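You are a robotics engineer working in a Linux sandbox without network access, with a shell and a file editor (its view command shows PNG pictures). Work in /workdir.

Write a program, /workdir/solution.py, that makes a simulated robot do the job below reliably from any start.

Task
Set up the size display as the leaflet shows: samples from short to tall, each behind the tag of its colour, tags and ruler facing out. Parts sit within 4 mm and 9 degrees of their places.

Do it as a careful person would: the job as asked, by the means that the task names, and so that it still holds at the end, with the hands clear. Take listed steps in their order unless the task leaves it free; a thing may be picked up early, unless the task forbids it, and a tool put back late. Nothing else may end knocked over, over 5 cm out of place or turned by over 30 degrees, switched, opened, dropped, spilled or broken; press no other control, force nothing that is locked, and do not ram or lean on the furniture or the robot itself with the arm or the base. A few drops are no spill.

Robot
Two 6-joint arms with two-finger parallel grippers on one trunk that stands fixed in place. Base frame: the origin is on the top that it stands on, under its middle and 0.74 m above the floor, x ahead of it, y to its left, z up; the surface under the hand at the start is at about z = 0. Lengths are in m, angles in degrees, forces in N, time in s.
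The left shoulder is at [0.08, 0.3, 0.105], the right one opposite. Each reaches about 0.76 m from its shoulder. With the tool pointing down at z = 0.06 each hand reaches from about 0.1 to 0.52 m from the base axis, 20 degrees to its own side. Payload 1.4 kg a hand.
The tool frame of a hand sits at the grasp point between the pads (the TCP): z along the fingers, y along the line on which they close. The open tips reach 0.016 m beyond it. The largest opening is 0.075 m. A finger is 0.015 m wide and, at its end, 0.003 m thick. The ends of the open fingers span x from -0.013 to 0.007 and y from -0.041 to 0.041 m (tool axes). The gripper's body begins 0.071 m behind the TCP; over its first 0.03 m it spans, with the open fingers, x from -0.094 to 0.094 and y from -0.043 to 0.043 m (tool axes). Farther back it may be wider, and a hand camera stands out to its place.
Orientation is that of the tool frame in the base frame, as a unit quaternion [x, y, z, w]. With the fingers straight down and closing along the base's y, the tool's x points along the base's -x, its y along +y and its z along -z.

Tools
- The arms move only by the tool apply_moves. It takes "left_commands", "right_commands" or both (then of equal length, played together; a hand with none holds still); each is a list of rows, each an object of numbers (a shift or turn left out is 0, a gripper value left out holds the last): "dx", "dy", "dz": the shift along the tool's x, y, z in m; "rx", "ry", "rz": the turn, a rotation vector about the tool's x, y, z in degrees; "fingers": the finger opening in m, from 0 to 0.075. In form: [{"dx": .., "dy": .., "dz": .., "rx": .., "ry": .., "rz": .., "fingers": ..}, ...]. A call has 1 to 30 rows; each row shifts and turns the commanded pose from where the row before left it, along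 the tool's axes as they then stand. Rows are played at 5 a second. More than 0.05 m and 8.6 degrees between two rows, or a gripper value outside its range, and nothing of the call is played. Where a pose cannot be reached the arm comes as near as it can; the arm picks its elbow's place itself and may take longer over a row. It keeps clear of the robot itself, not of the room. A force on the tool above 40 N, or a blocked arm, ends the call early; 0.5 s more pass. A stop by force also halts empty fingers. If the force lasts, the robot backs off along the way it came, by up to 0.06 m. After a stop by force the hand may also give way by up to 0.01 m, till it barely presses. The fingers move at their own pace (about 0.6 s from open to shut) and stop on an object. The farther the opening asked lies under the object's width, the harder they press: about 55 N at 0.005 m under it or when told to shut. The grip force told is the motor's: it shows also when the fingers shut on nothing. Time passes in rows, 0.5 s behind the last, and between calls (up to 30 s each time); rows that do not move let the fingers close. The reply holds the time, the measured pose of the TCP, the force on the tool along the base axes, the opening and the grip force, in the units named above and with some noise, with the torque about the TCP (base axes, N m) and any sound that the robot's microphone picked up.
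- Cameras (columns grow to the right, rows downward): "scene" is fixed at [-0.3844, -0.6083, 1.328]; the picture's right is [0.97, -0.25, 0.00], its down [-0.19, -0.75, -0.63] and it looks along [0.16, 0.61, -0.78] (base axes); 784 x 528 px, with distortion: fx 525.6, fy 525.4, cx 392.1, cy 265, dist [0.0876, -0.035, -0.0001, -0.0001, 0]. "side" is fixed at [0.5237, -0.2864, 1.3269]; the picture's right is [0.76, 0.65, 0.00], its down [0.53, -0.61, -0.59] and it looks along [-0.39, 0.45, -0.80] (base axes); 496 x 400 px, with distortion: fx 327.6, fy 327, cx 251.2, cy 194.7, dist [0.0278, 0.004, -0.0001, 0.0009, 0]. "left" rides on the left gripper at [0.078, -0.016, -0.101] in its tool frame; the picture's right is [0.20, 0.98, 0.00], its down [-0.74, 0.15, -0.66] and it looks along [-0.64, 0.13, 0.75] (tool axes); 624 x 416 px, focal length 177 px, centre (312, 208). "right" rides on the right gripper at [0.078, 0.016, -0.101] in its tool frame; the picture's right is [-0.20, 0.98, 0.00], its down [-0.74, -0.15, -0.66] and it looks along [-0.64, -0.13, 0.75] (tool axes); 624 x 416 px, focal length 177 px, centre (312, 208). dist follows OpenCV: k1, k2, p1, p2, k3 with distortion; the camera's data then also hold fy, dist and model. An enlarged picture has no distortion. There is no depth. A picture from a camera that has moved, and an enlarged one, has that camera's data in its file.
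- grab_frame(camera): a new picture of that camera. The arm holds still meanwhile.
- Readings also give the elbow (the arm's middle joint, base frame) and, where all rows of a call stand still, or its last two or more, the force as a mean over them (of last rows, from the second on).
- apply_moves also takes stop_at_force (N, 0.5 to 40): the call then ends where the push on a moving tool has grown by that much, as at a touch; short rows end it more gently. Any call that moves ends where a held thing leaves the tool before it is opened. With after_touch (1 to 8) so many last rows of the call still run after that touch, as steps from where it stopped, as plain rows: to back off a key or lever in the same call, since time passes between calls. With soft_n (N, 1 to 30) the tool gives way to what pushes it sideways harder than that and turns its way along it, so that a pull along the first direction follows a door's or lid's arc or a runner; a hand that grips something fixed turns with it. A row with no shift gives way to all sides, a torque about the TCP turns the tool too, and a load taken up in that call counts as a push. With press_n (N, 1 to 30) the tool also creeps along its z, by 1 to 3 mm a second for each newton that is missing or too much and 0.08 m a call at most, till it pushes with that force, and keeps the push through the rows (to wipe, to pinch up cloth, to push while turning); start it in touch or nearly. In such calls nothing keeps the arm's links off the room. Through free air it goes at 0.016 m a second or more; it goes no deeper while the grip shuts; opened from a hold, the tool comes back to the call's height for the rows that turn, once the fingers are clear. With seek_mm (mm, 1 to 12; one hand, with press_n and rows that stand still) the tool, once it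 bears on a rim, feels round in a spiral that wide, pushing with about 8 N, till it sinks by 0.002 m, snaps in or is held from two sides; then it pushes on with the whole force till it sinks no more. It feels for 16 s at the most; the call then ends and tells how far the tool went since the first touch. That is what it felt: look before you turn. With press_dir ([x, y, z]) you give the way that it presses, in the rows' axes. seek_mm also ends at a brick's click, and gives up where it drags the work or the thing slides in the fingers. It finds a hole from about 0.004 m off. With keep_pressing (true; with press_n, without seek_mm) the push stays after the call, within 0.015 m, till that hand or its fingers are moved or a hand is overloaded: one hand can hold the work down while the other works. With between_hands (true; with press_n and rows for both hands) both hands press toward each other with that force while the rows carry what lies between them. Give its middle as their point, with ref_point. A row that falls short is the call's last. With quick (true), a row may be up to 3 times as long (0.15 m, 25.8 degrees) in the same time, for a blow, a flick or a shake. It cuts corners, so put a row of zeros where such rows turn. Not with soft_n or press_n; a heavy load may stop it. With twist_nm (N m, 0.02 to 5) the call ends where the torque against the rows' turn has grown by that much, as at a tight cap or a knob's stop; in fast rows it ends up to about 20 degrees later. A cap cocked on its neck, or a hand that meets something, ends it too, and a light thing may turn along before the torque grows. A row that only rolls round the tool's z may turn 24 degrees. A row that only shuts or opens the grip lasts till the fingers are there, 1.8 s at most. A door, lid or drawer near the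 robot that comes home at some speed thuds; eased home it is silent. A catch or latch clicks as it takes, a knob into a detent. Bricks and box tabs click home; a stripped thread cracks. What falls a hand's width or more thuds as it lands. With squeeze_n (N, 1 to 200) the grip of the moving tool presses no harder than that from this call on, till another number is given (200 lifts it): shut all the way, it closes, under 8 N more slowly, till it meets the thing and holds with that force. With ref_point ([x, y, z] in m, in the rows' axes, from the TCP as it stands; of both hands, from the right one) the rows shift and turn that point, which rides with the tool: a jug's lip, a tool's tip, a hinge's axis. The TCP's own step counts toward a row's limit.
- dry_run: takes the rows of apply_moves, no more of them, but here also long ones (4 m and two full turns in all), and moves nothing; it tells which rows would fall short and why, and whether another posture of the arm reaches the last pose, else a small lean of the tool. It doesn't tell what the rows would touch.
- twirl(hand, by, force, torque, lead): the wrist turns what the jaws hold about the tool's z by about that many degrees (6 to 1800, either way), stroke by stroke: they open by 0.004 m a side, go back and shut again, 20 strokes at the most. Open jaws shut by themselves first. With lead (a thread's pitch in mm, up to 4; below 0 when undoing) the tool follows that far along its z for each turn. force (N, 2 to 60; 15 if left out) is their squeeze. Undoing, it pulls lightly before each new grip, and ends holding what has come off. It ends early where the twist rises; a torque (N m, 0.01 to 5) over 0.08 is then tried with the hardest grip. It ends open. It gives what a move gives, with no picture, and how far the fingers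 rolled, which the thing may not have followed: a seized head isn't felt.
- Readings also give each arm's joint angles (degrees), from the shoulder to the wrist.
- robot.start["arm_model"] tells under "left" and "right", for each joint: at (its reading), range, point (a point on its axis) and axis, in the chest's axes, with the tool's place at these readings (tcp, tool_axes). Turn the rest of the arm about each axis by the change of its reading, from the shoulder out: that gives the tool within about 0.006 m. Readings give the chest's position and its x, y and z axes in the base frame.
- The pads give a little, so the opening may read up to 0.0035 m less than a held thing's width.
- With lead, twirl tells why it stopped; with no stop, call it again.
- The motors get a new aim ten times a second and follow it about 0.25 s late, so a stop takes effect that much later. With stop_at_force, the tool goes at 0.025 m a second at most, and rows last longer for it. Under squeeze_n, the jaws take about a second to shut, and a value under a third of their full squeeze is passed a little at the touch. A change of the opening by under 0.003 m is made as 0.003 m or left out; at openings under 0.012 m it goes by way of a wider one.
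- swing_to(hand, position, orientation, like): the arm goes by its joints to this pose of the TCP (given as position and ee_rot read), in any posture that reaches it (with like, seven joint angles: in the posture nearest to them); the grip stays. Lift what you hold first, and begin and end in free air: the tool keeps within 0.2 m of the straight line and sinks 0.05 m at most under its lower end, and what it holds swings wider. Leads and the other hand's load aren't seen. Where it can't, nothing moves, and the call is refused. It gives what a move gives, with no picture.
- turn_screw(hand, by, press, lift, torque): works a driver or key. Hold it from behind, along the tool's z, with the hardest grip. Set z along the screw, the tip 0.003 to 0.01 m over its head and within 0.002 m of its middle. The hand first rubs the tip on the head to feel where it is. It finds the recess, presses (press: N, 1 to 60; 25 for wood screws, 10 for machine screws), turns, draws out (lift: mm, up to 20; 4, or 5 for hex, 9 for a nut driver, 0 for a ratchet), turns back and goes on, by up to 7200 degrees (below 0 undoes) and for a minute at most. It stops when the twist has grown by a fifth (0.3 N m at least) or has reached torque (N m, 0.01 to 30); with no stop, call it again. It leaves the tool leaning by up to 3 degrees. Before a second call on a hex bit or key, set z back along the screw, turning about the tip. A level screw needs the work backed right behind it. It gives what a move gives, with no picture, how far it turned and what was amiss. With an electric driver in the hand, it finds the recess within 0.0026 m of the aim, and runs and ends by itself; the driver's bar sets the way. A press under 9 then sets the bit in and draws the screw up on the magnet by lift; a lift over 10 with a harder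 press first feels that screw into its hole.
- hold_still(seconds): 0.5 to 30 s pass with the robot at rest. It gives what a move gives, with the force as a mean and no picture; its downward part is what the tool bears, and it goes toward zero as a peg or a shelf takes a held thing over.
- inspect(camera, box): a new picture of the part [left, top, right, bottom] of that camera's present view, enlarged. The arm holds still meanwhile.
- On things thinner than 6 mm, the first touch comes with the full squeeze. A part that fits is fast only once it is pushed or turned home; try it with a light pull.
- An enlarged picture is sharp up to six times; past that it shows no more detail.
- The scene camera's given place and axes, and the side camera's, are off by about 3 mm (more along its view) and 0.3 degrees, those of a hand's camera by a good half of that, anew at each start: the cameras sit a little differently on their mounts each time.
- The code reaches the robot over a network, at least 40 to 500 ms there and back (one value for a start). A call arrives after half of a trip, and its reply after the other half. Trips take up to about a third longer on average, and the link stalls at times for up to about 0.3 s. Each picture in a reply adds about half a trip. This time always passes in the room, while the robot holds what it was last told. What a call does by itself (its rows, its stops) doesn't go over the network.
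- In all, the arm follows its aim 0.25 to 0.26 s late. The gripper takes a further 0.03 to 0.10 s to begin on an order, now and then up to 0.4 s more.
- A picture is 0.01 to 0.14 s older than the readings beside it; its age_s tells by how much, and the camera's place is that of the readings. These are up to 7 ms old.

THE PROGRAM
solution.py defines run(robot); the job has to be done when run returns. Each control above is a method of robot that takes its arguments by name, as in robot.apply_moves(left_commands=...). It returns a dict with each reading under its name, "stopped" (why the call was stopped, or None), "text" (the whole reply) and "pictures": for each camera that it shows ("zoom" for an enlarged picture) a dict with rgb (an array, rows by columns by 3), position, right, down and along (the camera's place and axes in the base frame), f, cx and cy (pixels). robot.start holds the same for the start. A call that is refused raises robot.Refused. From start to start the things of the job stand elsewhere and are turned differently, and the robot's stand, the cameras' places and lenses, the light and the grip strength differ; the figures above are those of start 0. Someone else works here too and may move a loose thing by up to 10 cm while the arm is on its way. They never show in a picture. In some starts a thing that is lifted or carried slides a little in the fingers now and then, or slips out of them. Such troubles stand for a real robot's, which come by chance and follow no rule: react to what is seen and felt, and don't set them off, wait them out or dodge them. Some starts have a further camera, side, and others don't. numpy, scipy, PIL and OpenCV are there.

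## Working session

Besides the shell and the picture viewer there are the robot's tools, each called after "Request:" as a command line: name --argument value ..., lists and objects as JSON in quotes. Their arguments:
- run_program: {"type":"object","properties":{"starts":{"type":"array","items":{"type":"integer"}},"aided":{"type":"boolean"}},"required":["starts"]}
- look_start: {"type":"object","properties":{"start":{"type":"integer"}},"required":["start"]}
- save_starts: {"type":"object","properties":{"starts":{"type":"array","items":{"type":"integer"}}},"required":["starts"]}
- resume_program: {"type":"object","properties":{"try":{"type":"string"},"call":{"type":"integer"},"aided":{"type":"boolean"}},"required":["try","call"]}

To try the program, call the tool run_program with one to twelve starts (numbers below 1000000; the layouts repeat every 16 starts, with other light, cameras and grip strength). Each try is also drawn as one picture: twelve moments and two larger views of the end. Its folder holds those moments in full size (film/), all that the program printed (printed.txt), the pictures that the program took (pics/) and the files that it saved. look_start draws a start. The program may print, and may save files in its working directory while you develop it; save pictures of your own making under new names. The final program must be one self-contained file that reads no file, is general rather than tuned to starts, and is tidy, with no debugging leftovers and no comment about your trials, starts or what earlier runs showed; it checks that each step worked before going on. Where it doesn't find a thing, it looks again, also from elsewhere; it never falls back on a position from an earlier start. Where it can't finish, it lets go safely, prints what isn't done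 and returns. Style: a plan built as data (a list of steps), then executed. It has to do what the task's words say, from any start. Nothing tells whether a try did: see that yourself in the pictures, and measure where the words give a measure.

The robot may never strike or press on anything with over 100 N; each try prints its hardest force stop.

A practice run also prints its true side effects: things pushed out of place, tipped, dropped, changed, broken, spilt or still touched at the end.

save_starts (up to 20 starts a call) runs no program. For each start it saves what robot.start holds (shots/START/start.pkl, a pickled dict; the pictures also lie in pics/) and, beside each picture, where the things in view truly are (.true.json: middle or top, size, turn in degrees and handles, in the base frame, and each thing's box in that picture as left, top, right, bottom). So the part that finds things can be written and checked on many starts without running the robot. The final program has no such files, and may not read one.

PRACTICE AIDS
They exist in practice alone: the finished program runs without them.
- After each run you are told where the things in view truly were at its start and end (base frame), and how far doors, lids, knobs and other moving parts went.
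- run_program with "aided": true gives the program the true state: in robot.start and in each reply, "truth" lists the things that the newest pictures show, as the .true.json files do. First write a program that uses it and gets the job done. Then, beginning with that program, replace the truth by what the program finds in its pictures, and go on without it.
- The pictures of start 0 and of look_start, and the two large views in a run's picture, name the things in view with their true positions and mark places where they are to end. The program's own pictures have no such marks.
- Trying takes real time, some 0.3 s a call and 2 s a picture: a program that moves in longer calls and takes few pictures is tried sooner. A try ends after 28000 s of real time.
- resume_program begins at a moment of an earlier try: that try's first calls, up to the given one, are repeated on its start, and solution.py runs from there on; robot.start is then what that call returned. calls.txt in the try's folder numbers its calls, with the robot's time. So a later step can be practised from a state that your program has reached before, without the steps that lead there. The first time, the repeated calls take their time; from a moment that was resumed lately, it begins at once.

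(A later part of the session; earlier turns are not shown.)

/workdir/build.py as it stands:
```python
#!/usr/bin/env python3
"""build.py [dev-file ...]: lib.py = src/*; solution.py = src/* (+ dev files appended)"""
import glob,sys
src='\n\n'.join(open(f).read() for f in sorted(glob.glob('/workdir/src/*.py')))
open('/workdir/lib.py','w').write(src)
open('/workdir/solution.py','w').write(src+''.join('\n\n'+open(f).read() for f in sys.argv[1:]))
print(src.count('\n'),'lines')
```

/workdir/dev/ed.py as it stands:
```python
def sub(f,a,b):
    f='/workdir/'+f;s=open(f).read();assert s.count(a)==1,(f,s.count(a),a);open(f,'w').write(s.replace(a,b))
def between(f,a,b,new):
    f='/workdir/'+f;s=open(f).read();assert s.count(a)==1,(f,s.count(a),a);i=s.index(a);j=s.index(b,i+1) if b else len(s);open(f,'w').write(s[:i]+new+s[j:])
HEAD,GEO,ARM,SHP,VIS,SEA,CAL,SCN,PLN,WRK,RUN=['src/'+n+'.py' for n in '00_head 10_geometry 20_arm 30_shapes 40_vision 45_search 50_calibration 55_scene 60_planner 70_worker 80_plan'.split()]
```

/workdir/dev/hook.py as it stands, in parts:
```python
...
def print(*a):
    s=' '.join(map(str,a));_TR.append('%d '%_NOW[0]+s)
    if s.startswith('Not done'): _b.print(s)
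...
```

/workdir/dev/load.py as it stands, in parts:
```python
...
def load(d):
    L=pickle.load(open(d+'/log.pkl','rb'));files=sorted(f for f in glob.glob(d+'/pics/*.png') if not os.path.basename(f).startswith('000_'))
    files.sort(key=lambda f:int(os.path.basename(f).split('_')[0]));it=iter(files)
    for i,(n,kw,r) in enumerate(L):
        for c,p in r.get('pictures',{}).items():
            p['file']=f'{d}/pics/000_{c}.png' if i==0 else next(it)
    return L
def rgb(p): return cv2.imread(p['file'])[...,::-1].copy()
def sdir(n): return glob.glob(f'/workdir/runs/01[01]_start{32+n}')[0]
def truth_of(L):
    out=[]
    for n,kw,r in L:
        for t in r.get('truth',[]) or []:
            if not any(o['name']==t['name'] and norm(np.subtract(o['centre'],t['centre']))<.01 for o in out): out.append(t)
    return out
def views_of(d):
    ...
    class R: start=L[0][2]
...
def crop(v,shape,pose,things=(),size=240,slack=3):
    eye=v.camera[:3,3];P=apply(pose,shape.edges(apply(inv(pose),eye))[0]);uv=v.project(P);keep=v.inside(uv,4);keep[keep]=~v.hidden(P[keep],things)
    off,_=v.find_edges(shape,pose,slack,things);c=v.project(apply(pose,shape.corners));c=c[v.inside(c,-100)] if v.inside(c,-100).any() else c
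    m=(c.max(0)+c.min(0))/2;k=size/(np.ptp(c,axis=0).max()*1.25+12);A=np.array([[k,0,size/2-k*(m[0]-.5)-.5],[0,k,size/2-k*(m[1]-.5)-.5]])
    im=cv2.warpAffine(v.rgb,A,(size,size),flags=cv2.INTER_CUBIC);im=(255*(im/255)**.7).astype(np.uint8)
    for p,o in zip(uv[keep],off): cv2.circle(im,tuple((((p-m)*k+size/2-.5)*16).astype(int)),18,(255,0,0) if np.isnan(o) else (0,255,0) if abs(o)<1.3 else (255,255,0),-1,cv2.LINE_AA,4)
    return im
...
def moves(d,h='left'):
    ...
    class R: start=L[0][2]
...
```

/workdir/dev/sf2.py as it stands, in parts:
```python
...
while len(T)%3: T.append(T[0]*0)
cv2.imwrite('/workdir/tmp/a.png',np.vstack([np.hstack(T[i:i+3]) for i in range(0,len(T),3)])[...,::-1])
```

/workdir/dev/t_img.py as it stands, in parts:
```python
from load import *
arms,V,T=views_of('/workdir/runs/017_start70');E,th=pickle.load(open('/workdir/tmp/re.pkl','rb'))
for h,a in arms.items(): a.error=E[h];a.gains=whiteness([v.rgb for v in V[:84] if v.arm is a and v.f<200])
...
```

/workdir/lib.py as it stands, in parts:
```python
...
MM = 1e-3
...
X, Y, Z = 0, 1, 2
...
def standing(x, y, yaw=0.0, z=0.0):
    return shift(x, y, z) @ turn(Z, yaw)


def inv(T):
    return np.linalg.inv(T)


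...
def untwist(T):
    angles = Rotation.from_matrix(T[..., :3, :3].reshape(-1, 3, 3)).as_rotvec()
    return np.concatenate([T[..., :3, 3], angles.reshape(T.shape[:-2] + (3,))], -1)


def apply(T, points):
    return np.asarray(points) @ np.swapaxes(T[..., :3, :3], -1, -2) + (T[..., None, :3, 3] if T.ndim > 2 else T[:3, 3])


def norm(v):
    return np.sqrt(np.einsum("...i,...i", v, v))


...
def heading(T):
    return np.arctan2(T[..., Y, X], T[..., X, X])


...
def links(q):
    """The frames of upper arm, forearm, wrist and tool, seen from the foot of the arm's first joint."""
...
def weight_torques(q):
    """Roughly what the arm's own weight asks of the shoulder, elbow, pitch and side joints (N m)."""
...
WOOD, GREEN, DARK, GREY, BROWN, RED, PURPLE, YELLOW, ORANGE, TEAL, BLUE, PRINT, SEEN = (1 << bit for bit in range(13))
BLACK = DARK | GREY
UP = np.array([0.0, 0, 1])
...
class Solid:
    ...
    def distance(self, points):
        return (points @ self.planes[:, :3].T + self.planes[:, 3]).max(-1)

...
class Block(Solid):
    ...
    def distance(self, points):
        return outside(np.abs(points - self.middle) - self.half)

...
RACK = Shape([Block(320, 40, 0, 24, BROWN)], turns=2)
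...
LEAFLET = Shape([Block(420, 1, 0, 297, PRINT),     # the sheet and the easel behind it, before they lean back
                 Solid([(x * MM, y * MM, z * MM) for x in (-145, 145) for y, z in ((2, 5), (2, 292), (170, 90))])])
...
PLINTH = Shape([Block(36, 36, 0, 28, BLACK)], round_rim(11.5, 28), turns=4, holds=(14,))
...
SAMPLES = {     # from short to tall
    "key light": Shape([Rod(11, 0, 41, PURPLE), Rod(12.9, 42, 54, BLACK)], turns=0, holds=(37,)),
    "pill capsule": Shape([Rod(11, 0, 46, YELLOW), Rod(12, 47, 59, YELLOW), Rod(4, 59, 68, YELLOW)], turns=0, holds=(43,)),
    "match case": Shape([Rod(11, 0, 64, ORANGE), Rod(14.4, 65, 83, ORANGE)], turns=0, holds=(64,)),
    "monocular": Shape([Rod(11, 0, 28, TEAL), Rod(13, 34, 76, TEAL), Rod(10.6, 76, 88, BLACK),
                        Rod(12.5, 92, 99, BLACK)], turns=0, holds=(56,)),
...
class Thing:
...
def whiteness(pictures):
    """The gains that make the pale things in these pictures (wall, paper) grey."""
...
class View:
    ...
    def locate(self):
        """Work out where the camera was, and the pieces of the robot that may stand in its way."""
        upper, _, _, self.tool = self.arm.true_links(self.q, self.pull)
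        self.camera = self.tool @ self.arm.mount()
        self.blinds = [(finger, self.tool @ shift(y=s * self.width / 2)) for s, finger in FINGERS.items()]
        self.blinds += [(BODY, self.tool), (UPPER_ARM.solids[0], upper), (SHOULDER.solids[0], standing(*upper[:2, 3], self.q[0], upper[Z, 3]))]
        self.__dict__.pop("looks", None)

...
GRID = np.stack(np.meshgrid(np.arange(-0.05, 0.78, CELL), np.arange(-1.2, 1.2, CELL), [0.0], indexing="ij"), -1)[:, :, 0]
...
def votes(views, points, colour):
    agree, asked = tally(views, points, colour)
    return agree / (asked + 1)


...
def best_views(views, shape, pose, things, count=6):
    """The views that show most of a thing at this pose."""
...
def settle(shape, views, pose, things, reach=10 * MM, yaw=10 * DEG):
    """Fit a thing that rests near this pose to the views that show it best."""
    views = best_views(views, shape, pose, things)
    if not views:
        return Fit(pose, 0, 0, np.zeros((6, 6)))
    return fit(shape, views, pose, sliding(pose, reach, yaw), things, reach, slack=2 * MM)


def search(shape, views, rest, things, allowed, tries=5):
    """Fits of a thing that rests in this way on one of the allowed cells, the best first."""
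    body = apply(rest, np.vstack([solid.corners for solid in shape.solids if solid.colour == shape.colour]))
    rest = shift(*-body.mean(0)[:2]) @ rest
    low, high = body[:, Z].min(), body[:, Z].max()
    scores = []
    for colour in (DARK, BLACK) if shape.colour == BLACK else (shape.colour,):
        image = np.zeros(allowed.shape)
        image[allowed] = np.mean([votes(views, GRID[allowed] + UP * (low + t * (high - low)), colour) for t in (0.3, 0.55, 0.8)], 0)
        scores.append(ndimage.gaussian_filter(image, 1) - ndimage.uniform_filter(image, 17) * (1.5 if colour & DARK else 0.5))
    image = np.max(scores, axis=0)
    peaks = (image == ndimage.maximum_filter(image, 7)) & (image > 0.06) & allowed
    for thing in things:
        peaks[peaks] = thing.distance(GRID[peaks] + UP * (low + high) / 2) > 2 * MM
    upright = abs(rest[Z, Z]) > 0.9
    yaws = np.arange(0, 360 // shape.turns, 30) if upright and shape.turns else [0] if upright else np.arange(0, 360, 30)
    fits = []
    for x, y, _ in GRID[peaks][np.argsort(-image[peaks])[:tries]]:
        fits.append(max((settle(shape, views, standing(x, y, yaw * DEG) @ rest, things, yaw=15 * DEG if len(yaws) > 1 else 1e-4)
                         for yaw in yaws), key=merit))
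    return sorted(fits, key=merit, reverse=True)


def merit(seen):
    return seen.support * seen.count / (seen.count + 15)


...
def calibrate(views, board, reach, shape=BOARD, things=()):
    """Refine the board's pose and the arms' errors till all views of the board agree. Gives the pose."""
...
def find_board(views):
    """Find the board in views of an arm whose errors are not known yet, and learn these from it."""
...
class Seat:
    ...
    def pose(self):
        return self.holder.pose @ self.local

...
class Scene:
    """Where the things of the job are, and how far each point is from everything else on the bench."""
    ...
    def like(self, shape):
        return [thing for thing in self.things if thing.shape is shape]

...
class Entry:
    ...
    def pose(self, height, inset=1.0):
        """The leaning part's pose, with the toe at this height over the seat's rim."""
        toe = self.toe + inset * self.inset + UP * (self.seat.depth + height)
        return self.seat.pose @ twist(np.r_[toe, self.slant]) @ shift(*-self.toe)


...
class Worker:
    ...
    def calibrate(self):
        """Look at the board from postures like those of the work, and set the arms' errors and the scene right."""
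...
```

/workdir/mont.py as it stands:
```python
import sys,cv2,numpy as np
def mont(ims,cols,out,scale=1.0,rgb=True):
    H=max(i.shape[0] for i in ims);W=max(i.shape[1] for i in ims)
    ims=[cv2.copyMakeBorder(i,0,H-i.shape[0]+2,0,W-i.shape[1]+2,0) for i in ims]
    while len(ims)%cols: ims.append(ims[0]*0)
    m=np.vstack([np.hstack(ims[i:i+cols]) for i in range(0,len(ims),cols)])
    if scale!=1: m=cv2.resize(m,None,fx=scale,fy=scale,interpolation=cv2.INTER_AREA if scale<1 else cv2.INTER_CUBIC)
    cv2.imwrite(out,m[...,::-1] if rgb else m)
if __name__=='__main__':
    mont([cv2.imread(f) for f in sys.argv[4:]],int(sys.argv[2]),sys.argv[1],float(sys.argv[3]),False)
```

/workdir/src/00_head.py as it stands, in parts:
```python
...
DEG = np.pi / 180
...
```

```bash
cd /workdir/dev; export OMP_NUM_THREADS=1; cat > t_one.py <<'E'
from load import *
arms,V,T=views_of('/workdir/runs/'+sys.argv[1]);E,th=pickle.load(open('/workdir/tmp/re.pkl','rb'))
for h,a in arms.items(): a.error=E[h];a.gains=whiteness([v.rgb for v in V[:84] if v.arm is a and v.f<200])
for v in V: v.locate()
V=V[:98];P=standing(float(sys.argv[2]),float(sys.argv[3]),float(sys.argv[4])*DEG)
LF=[Thing('l',LEAFLET,p) for n,p in th if n=='leaflet'];print([(l.pose[:2,3],heading(l.pose)/DEG,l.distance(P[:3,3][None]+UP*.014)) for l in LF])
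B=best_views(V,PLINTH,P,LF,6)
f=settle(PLINTH,V,P,LF);print(f.support,f.count,untwist(inv(P)@f.pose)/U)
ims=[crop(v,PLINTH,f.pose,size=200) for v in B];out=[]
for c in (DARK,BLACK):
    im=np.mean([votes(V,GRID+UP*z,c) for z in (.008,.015,.022)],0);out.append(im[::-1,::-1][:,60:360])
im=cv2.resize(np.clip(np.hstack(out)*255,0,255).astype(np.uint8),None,fx=2,fy=2)[...,None].repeat(3,2)
cv2.imwrite('/workdir/tmp/a.png',np.vstack([np.hstack(ims),im])[...,::-1])
E
python3 t_one.py 018_start82 .562 .477 -90
```

```text
[(array([0.517, 0.197]), np.float64(-90.71907617313576), array([0.077])), (array([0.336, 0.867]), np.float64(-90.78591859685687), array([0.242])), (array([ 0.532, -0.531]), np.float64(-91.31918569476929), array([0.798]))]
0.7896749521988528 413 [ 2.531 -0.85   0.072 -0.009 -0.009 -1.186]
```

View /workdir/tmp/a.png

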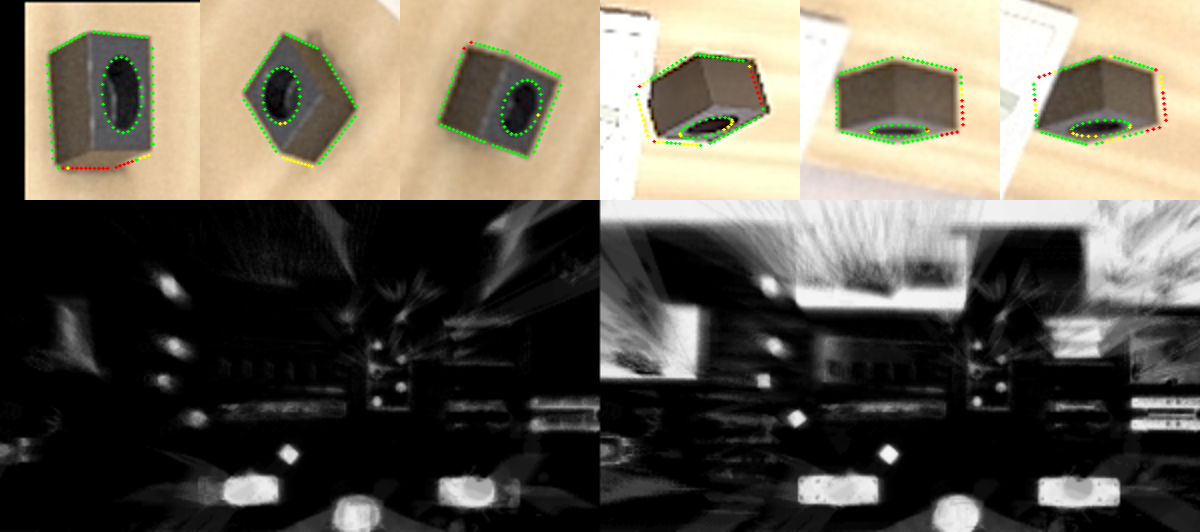

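```bash
cd /workdir/dev; export OMP_NUM_THREADS=1; python3 - <<'E'
from ed import *
sub(SEA,'''        scores.append(ndimage.gaussian_filter(image, 1) - ndimage.uniform_filter(image, 17) * (1.5 if colour & DARK else 0.5))
''','''        about = ndimage.uniform_filter(image, 17) / (ndimage.uniform_filter(allowed * 1.0, 17) + 1e-6)
        scores.append(ndimage.gaussian_filter(image, 1) - about * (1.5 if colour & DARK else 0.5))
''')
E
cd ..; python3 build.py dev/hook.py; cd dev; cat > t_all.py <<'E'
from load import *
import lib,time
# t_all.py dirs : rebuild scenes (calibration cached in tmp/c_*.pkl) and compare with the truth
lib.print=lambda *a:None
def one(d):
    arms,V,T=views_of(d);key='/workdir/tmp/c_'+os.path.basename(d)+'.pkl'
    for h,a in arms.items(): a.gains=whiteness([v.rgb for v in V[:84] if v.arm is a and v.f<200])
    n=84
    if os.path.exists(d+'/trace.txt'):
        c=[int(l.split()[0]) for l in open(d+'/trace.txt') if ' tray ' in l and 'see' not in l][-1];n=sum(int(os.path.basename(v.file).split('_')[0])>=0 for v in V[:sum(bool(r.get('pictures')) for _,_,r in load(d)[1:c+1])])
    V=V[:n]
    if not os.path.exists(key):
        b=find_board(V[:84])
        if n>84: b=calibrate(V,calibrate(V,b,10*MM),4*MM)
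        pickle.dump(({h:a.error for h,a in arms.items()},b),open(key,'wb'))
    E,b=pickle.load(open(key,'rb'))
    for h,a in arms.items(): a.error=E[h]
    for v in V: v.locate()
    M={};_s=lib.search
    def s(shape,*a,**k):
        F=_s(shape,*a,**k);M.setdefault(id(shape),[]).extend(F);return F
    lib.search=s;t=time.time();S=Scene(list(arms.values()),V,b);lib.search=_s
    tb=[t for t in T if t['name']=='display board'][0];G=b@inv(standing(*tb['centre'][:2],tb['yaw']*DEG));out=[]
    T0=[t for t in truth_of(load(d)[:125])]
    for nm,sh in [('plinth',PLINTH)]+list(SAMPLES.items()):
        F=M[id(sh)];P=[apply(G,[*t['centre'][:2],0]) for t in T0 if t['name']==nm]
        hit=lambda f,p:norm((f.pose[:3,3]-p)[:2])<.015
        out.append(nm[:3]+' '+','.join('%d'%(100*max([merit(f) for f in F if hit(f,p)]+[0])) for p in P)+'/%d'%(100*max([merit(f) for f in F if not any(hit(f,p) for p in P)]+[0])))
    print(os.path.basename(d),' '.join(out),'rack',len(S.like(RACK)),'leaf',len(S.like(LEAFLET)),'%ds'%(time.time()-t),flush=True)
for d in sys.argv[1:]: one(d)
E
nohup python3 t_all.py ../runs/018_start{82,85,86,88,91} ../runs/017* ../runs/01[01]_* > ../tmp/all.txt 2>&1 &
cat > t_lead.py <<'E'
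from load import *
for d in sys.argv[1:]:
  for h in ('left','right'):
    M=moves('/workdir/runs/'+d,h);R=[[] for _ in range(6)]
    for m in M:
        A=m['aims']
        if len(A)<6 or m['r']['stopped'] or m['q'][0]!=m['q'][0]: continue
        tool=links(m['q'])[-1]
        if tool[2,3]+.105<.075: continue
        g=np.r_[0,weight_torques(m['q']),0]
        for j in range(6):
            s=np.sign(m['q'][j]-m['q0'][j]);tail=np.diff(A[-6:,j])
            if abs(m['q'][j]-m['q0'][j])>3*DEG and (tail*s>-1e-6).all(): R[j].append((s,g[j],(A[-1,j]-m['q'][j])/DEG))
    if len(R[0])<25: continue
    o=[]
    for j in range(6):
        s,g,l=np.array(R[j]).T;X=np.c_[np.ones_like(s),s] if j in(0,5) else np.c_[np.ones_like(s),s,g-g.mean(),s*(abs(g)-abs(g).mean())]
        c=np.linalg.lstsq(X,l,rcond=None)[0];o.append(' '.join('%.2f'%x for x in c)+' ±%.2f'%(1.48*np.median(abs(l-X@c)))+('(g%.1f)'%g.mean() if j in(1,2,3) else ''))
    print(d[-2:],h[0],' | '.join(o))
E
python3 t_lead.py 018_start{82,85,86,88,91} 017_start{64,65,73}
```

```text
1747 lines
82 l -0.11 0.24 ±0.21 | -0.15 0.68 -0.01 0.02 ±0.27(g5.2) | 0.19 0.52 0.14 0.26 ±0.26(g4.5) | -0.23 0.71 -0.18 -0.16 ±0.30(g0.3) | 0.09 0.71 0.56 0.98 ±0.22 | 0.09 0.43 ±0.22
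82 r 0.23 0.19 ±0.32 | -0.08 0.61 -0.01 0.04 ±0.39(g5.6) | -0.12 0.47 0.19 0.13 ±0.55(g4.5) | -0.05 0.28 -0.32 -0.02 ±0.53(g0.4) | -0.12 0.55 0.87 1.42 ±0.28 | -0.26 0.33 ±0.48
85 l 0.03 0.28 ±0.17 | -0.09 0.59 0.02 0.04 ±0.30(g5.0) | 0.08 0.57 0.18 -0.10 ±0.40(g4.5) | -0.26 0.67 -0.35 0.11 ±0.32(g0.4) | 0.20 0.96 2.64 3.14 ±0.27 | 0.12 0.43 ±0.23
85 r -0.11 0.11 ±0.34 | -0.07 0.59 -0.03 0.07 ±0.25(g5.4) | 0.07 0.56 0.52 -0.33 ±0.24(g4.5) | -0.19 0.65 0.02 0.06 ±0.28(g0.4) | 0.11 1.30 5.98 6.39 ±0.24 | 0.16 0.37 ±0.34
86 l -0.40 0.14 ±0.30 | 0.39 0.63 -0.00 0.12 ±0.38(g5.2) | -1.43 0.57 -0.12 0.87 ±0.70(g4.5) | 1.33 0.61 -0.46 1.17 ±0.68(g0.2) | -0.06 0.56 -0.01 -0.30 ±0.39 | 0.45 0.40 ±0.36
88 l 0.04 0.26 ±0.20 | -0.55 0.64 -0.02 0.09 ±0.27(g5.7) | 0.16 0.39 -0.13 0.20 ±0.40(g4.4) | 0.25 0.54 -0.19 0.36 ±0.32(g0.2) | -0.18 0.75 1.29 2.22 ±0.28 | -0.07 0.47 ±0.22
91 l -0.06 0.19 ±0.18 | 0.04 0.66 0.00 0.05 ±0.20(g5.7) | -0.34 0.55 0.09 0.00 ±0.33(g4.5) | 0.11 0.63 0.10 -0.11 ±0.31(g0.5) | 0.26 0.82 2.78 3.14 ±0.24 | 0.12 0.52 ±0.28
91 r 0.24 0.03 ±0.33 | 0.15 0.72 0.04 0.13 ±0.30(g5.4) | -0.77 0.59 -0.19 0.25 ±0.40(g4.6) | 0.58 0.78 -1.00 -0.58 ±0.46(g0.5) | -0.15 0.57 0.28 0.76 ±0.33 | -0.02 0.34 ±0.29
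64 l 0.12 0.25 ±0.19 | 0.13 0.62 0.05 0.04 ±0.35(g4.3) | -0.61 0.75 -0.91 0.15 ±0.46(g4.5) | 0.34 0.77 0.07 -0.80 ±0.55(g0.3) | -0.14 0.94 1.27 -0.25 ±0.51 | 0.01 0.41 ±0.23
64 r 0.04 0.31 ±0.22 | -0.23 0.55 0.02 0.06 ±0.13(g4.6) | 0.06 0.49 -0.01 0.01 ±0.21(g4.4) | -0.07 0.55 -0.16 0.12 ±0.17(g0.5) | 0.03 0.17 -2.79 -2.07 ±0.20 | -0.04 0.41 ±0.26
65 l -0.11 0.42 ±0.41 | -0.33 0.60 0.01 0.07 ±0.24(g5.3) | -0.11 0.49 -0.01 -0.24 ±0.39(g4.4) | 0.27 0.77 -0.56 -0.28 ±0.36(g0.3) | -0.14 0.82 0.91 1.19 ±0.37 | 0.13 0.37 ±0.26
65 r -0.07 0.24 ±0.26 | 0.03 0.70 0.07 0.06 ±0.65(g6.0) | 0.11 0.52 0.43 -0.06 ±0.67(g4.8) | -0.03 0.82 -1.54 0.50 ±0.55(g0.7) | -0.30 0.76 2.12 2.47 ±0.52 | 0.08 0.30 ±0.26
73 l 0.38 0.26 ±0.23 | -0.10 0.84 -0.03 0.07 ±0.37(g5.9) | 0.08 0.55 0.43 -0.03 ±0.35(g4.6) | 0.23 0.83 -0.46 -0.00 ±0.68(g0.3) | -0.14 1.66 6.99 8.80 ±0.57 | -0.25 0.48 ±0.32
```

```bash
cd /workdir; ls; wc -l src/*.py; cat tmp/all.txt | tail -60; ps aux | grep python | head
```

```text
build.py
dev
exp
lib.py
mont.py
pics
runs
shots
solution.py
src
start0
tmp
   35 src/00_head.py
   66 src/10_geometry.py
  203 src/20_arm.py
  209 src/30_shapes.py
  182 src/40_vision.py
  117 src/45_search.py
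   79 src/50_calibration.py
  171 src/55_scene.py
  307 src/60_planner.py
  322 src/70_worker.py
   36 src/80_plan.py
 1727 total
agent     7434  0.0  0.0   4320  2644 ?        S    23:51   0:00 grep python
```

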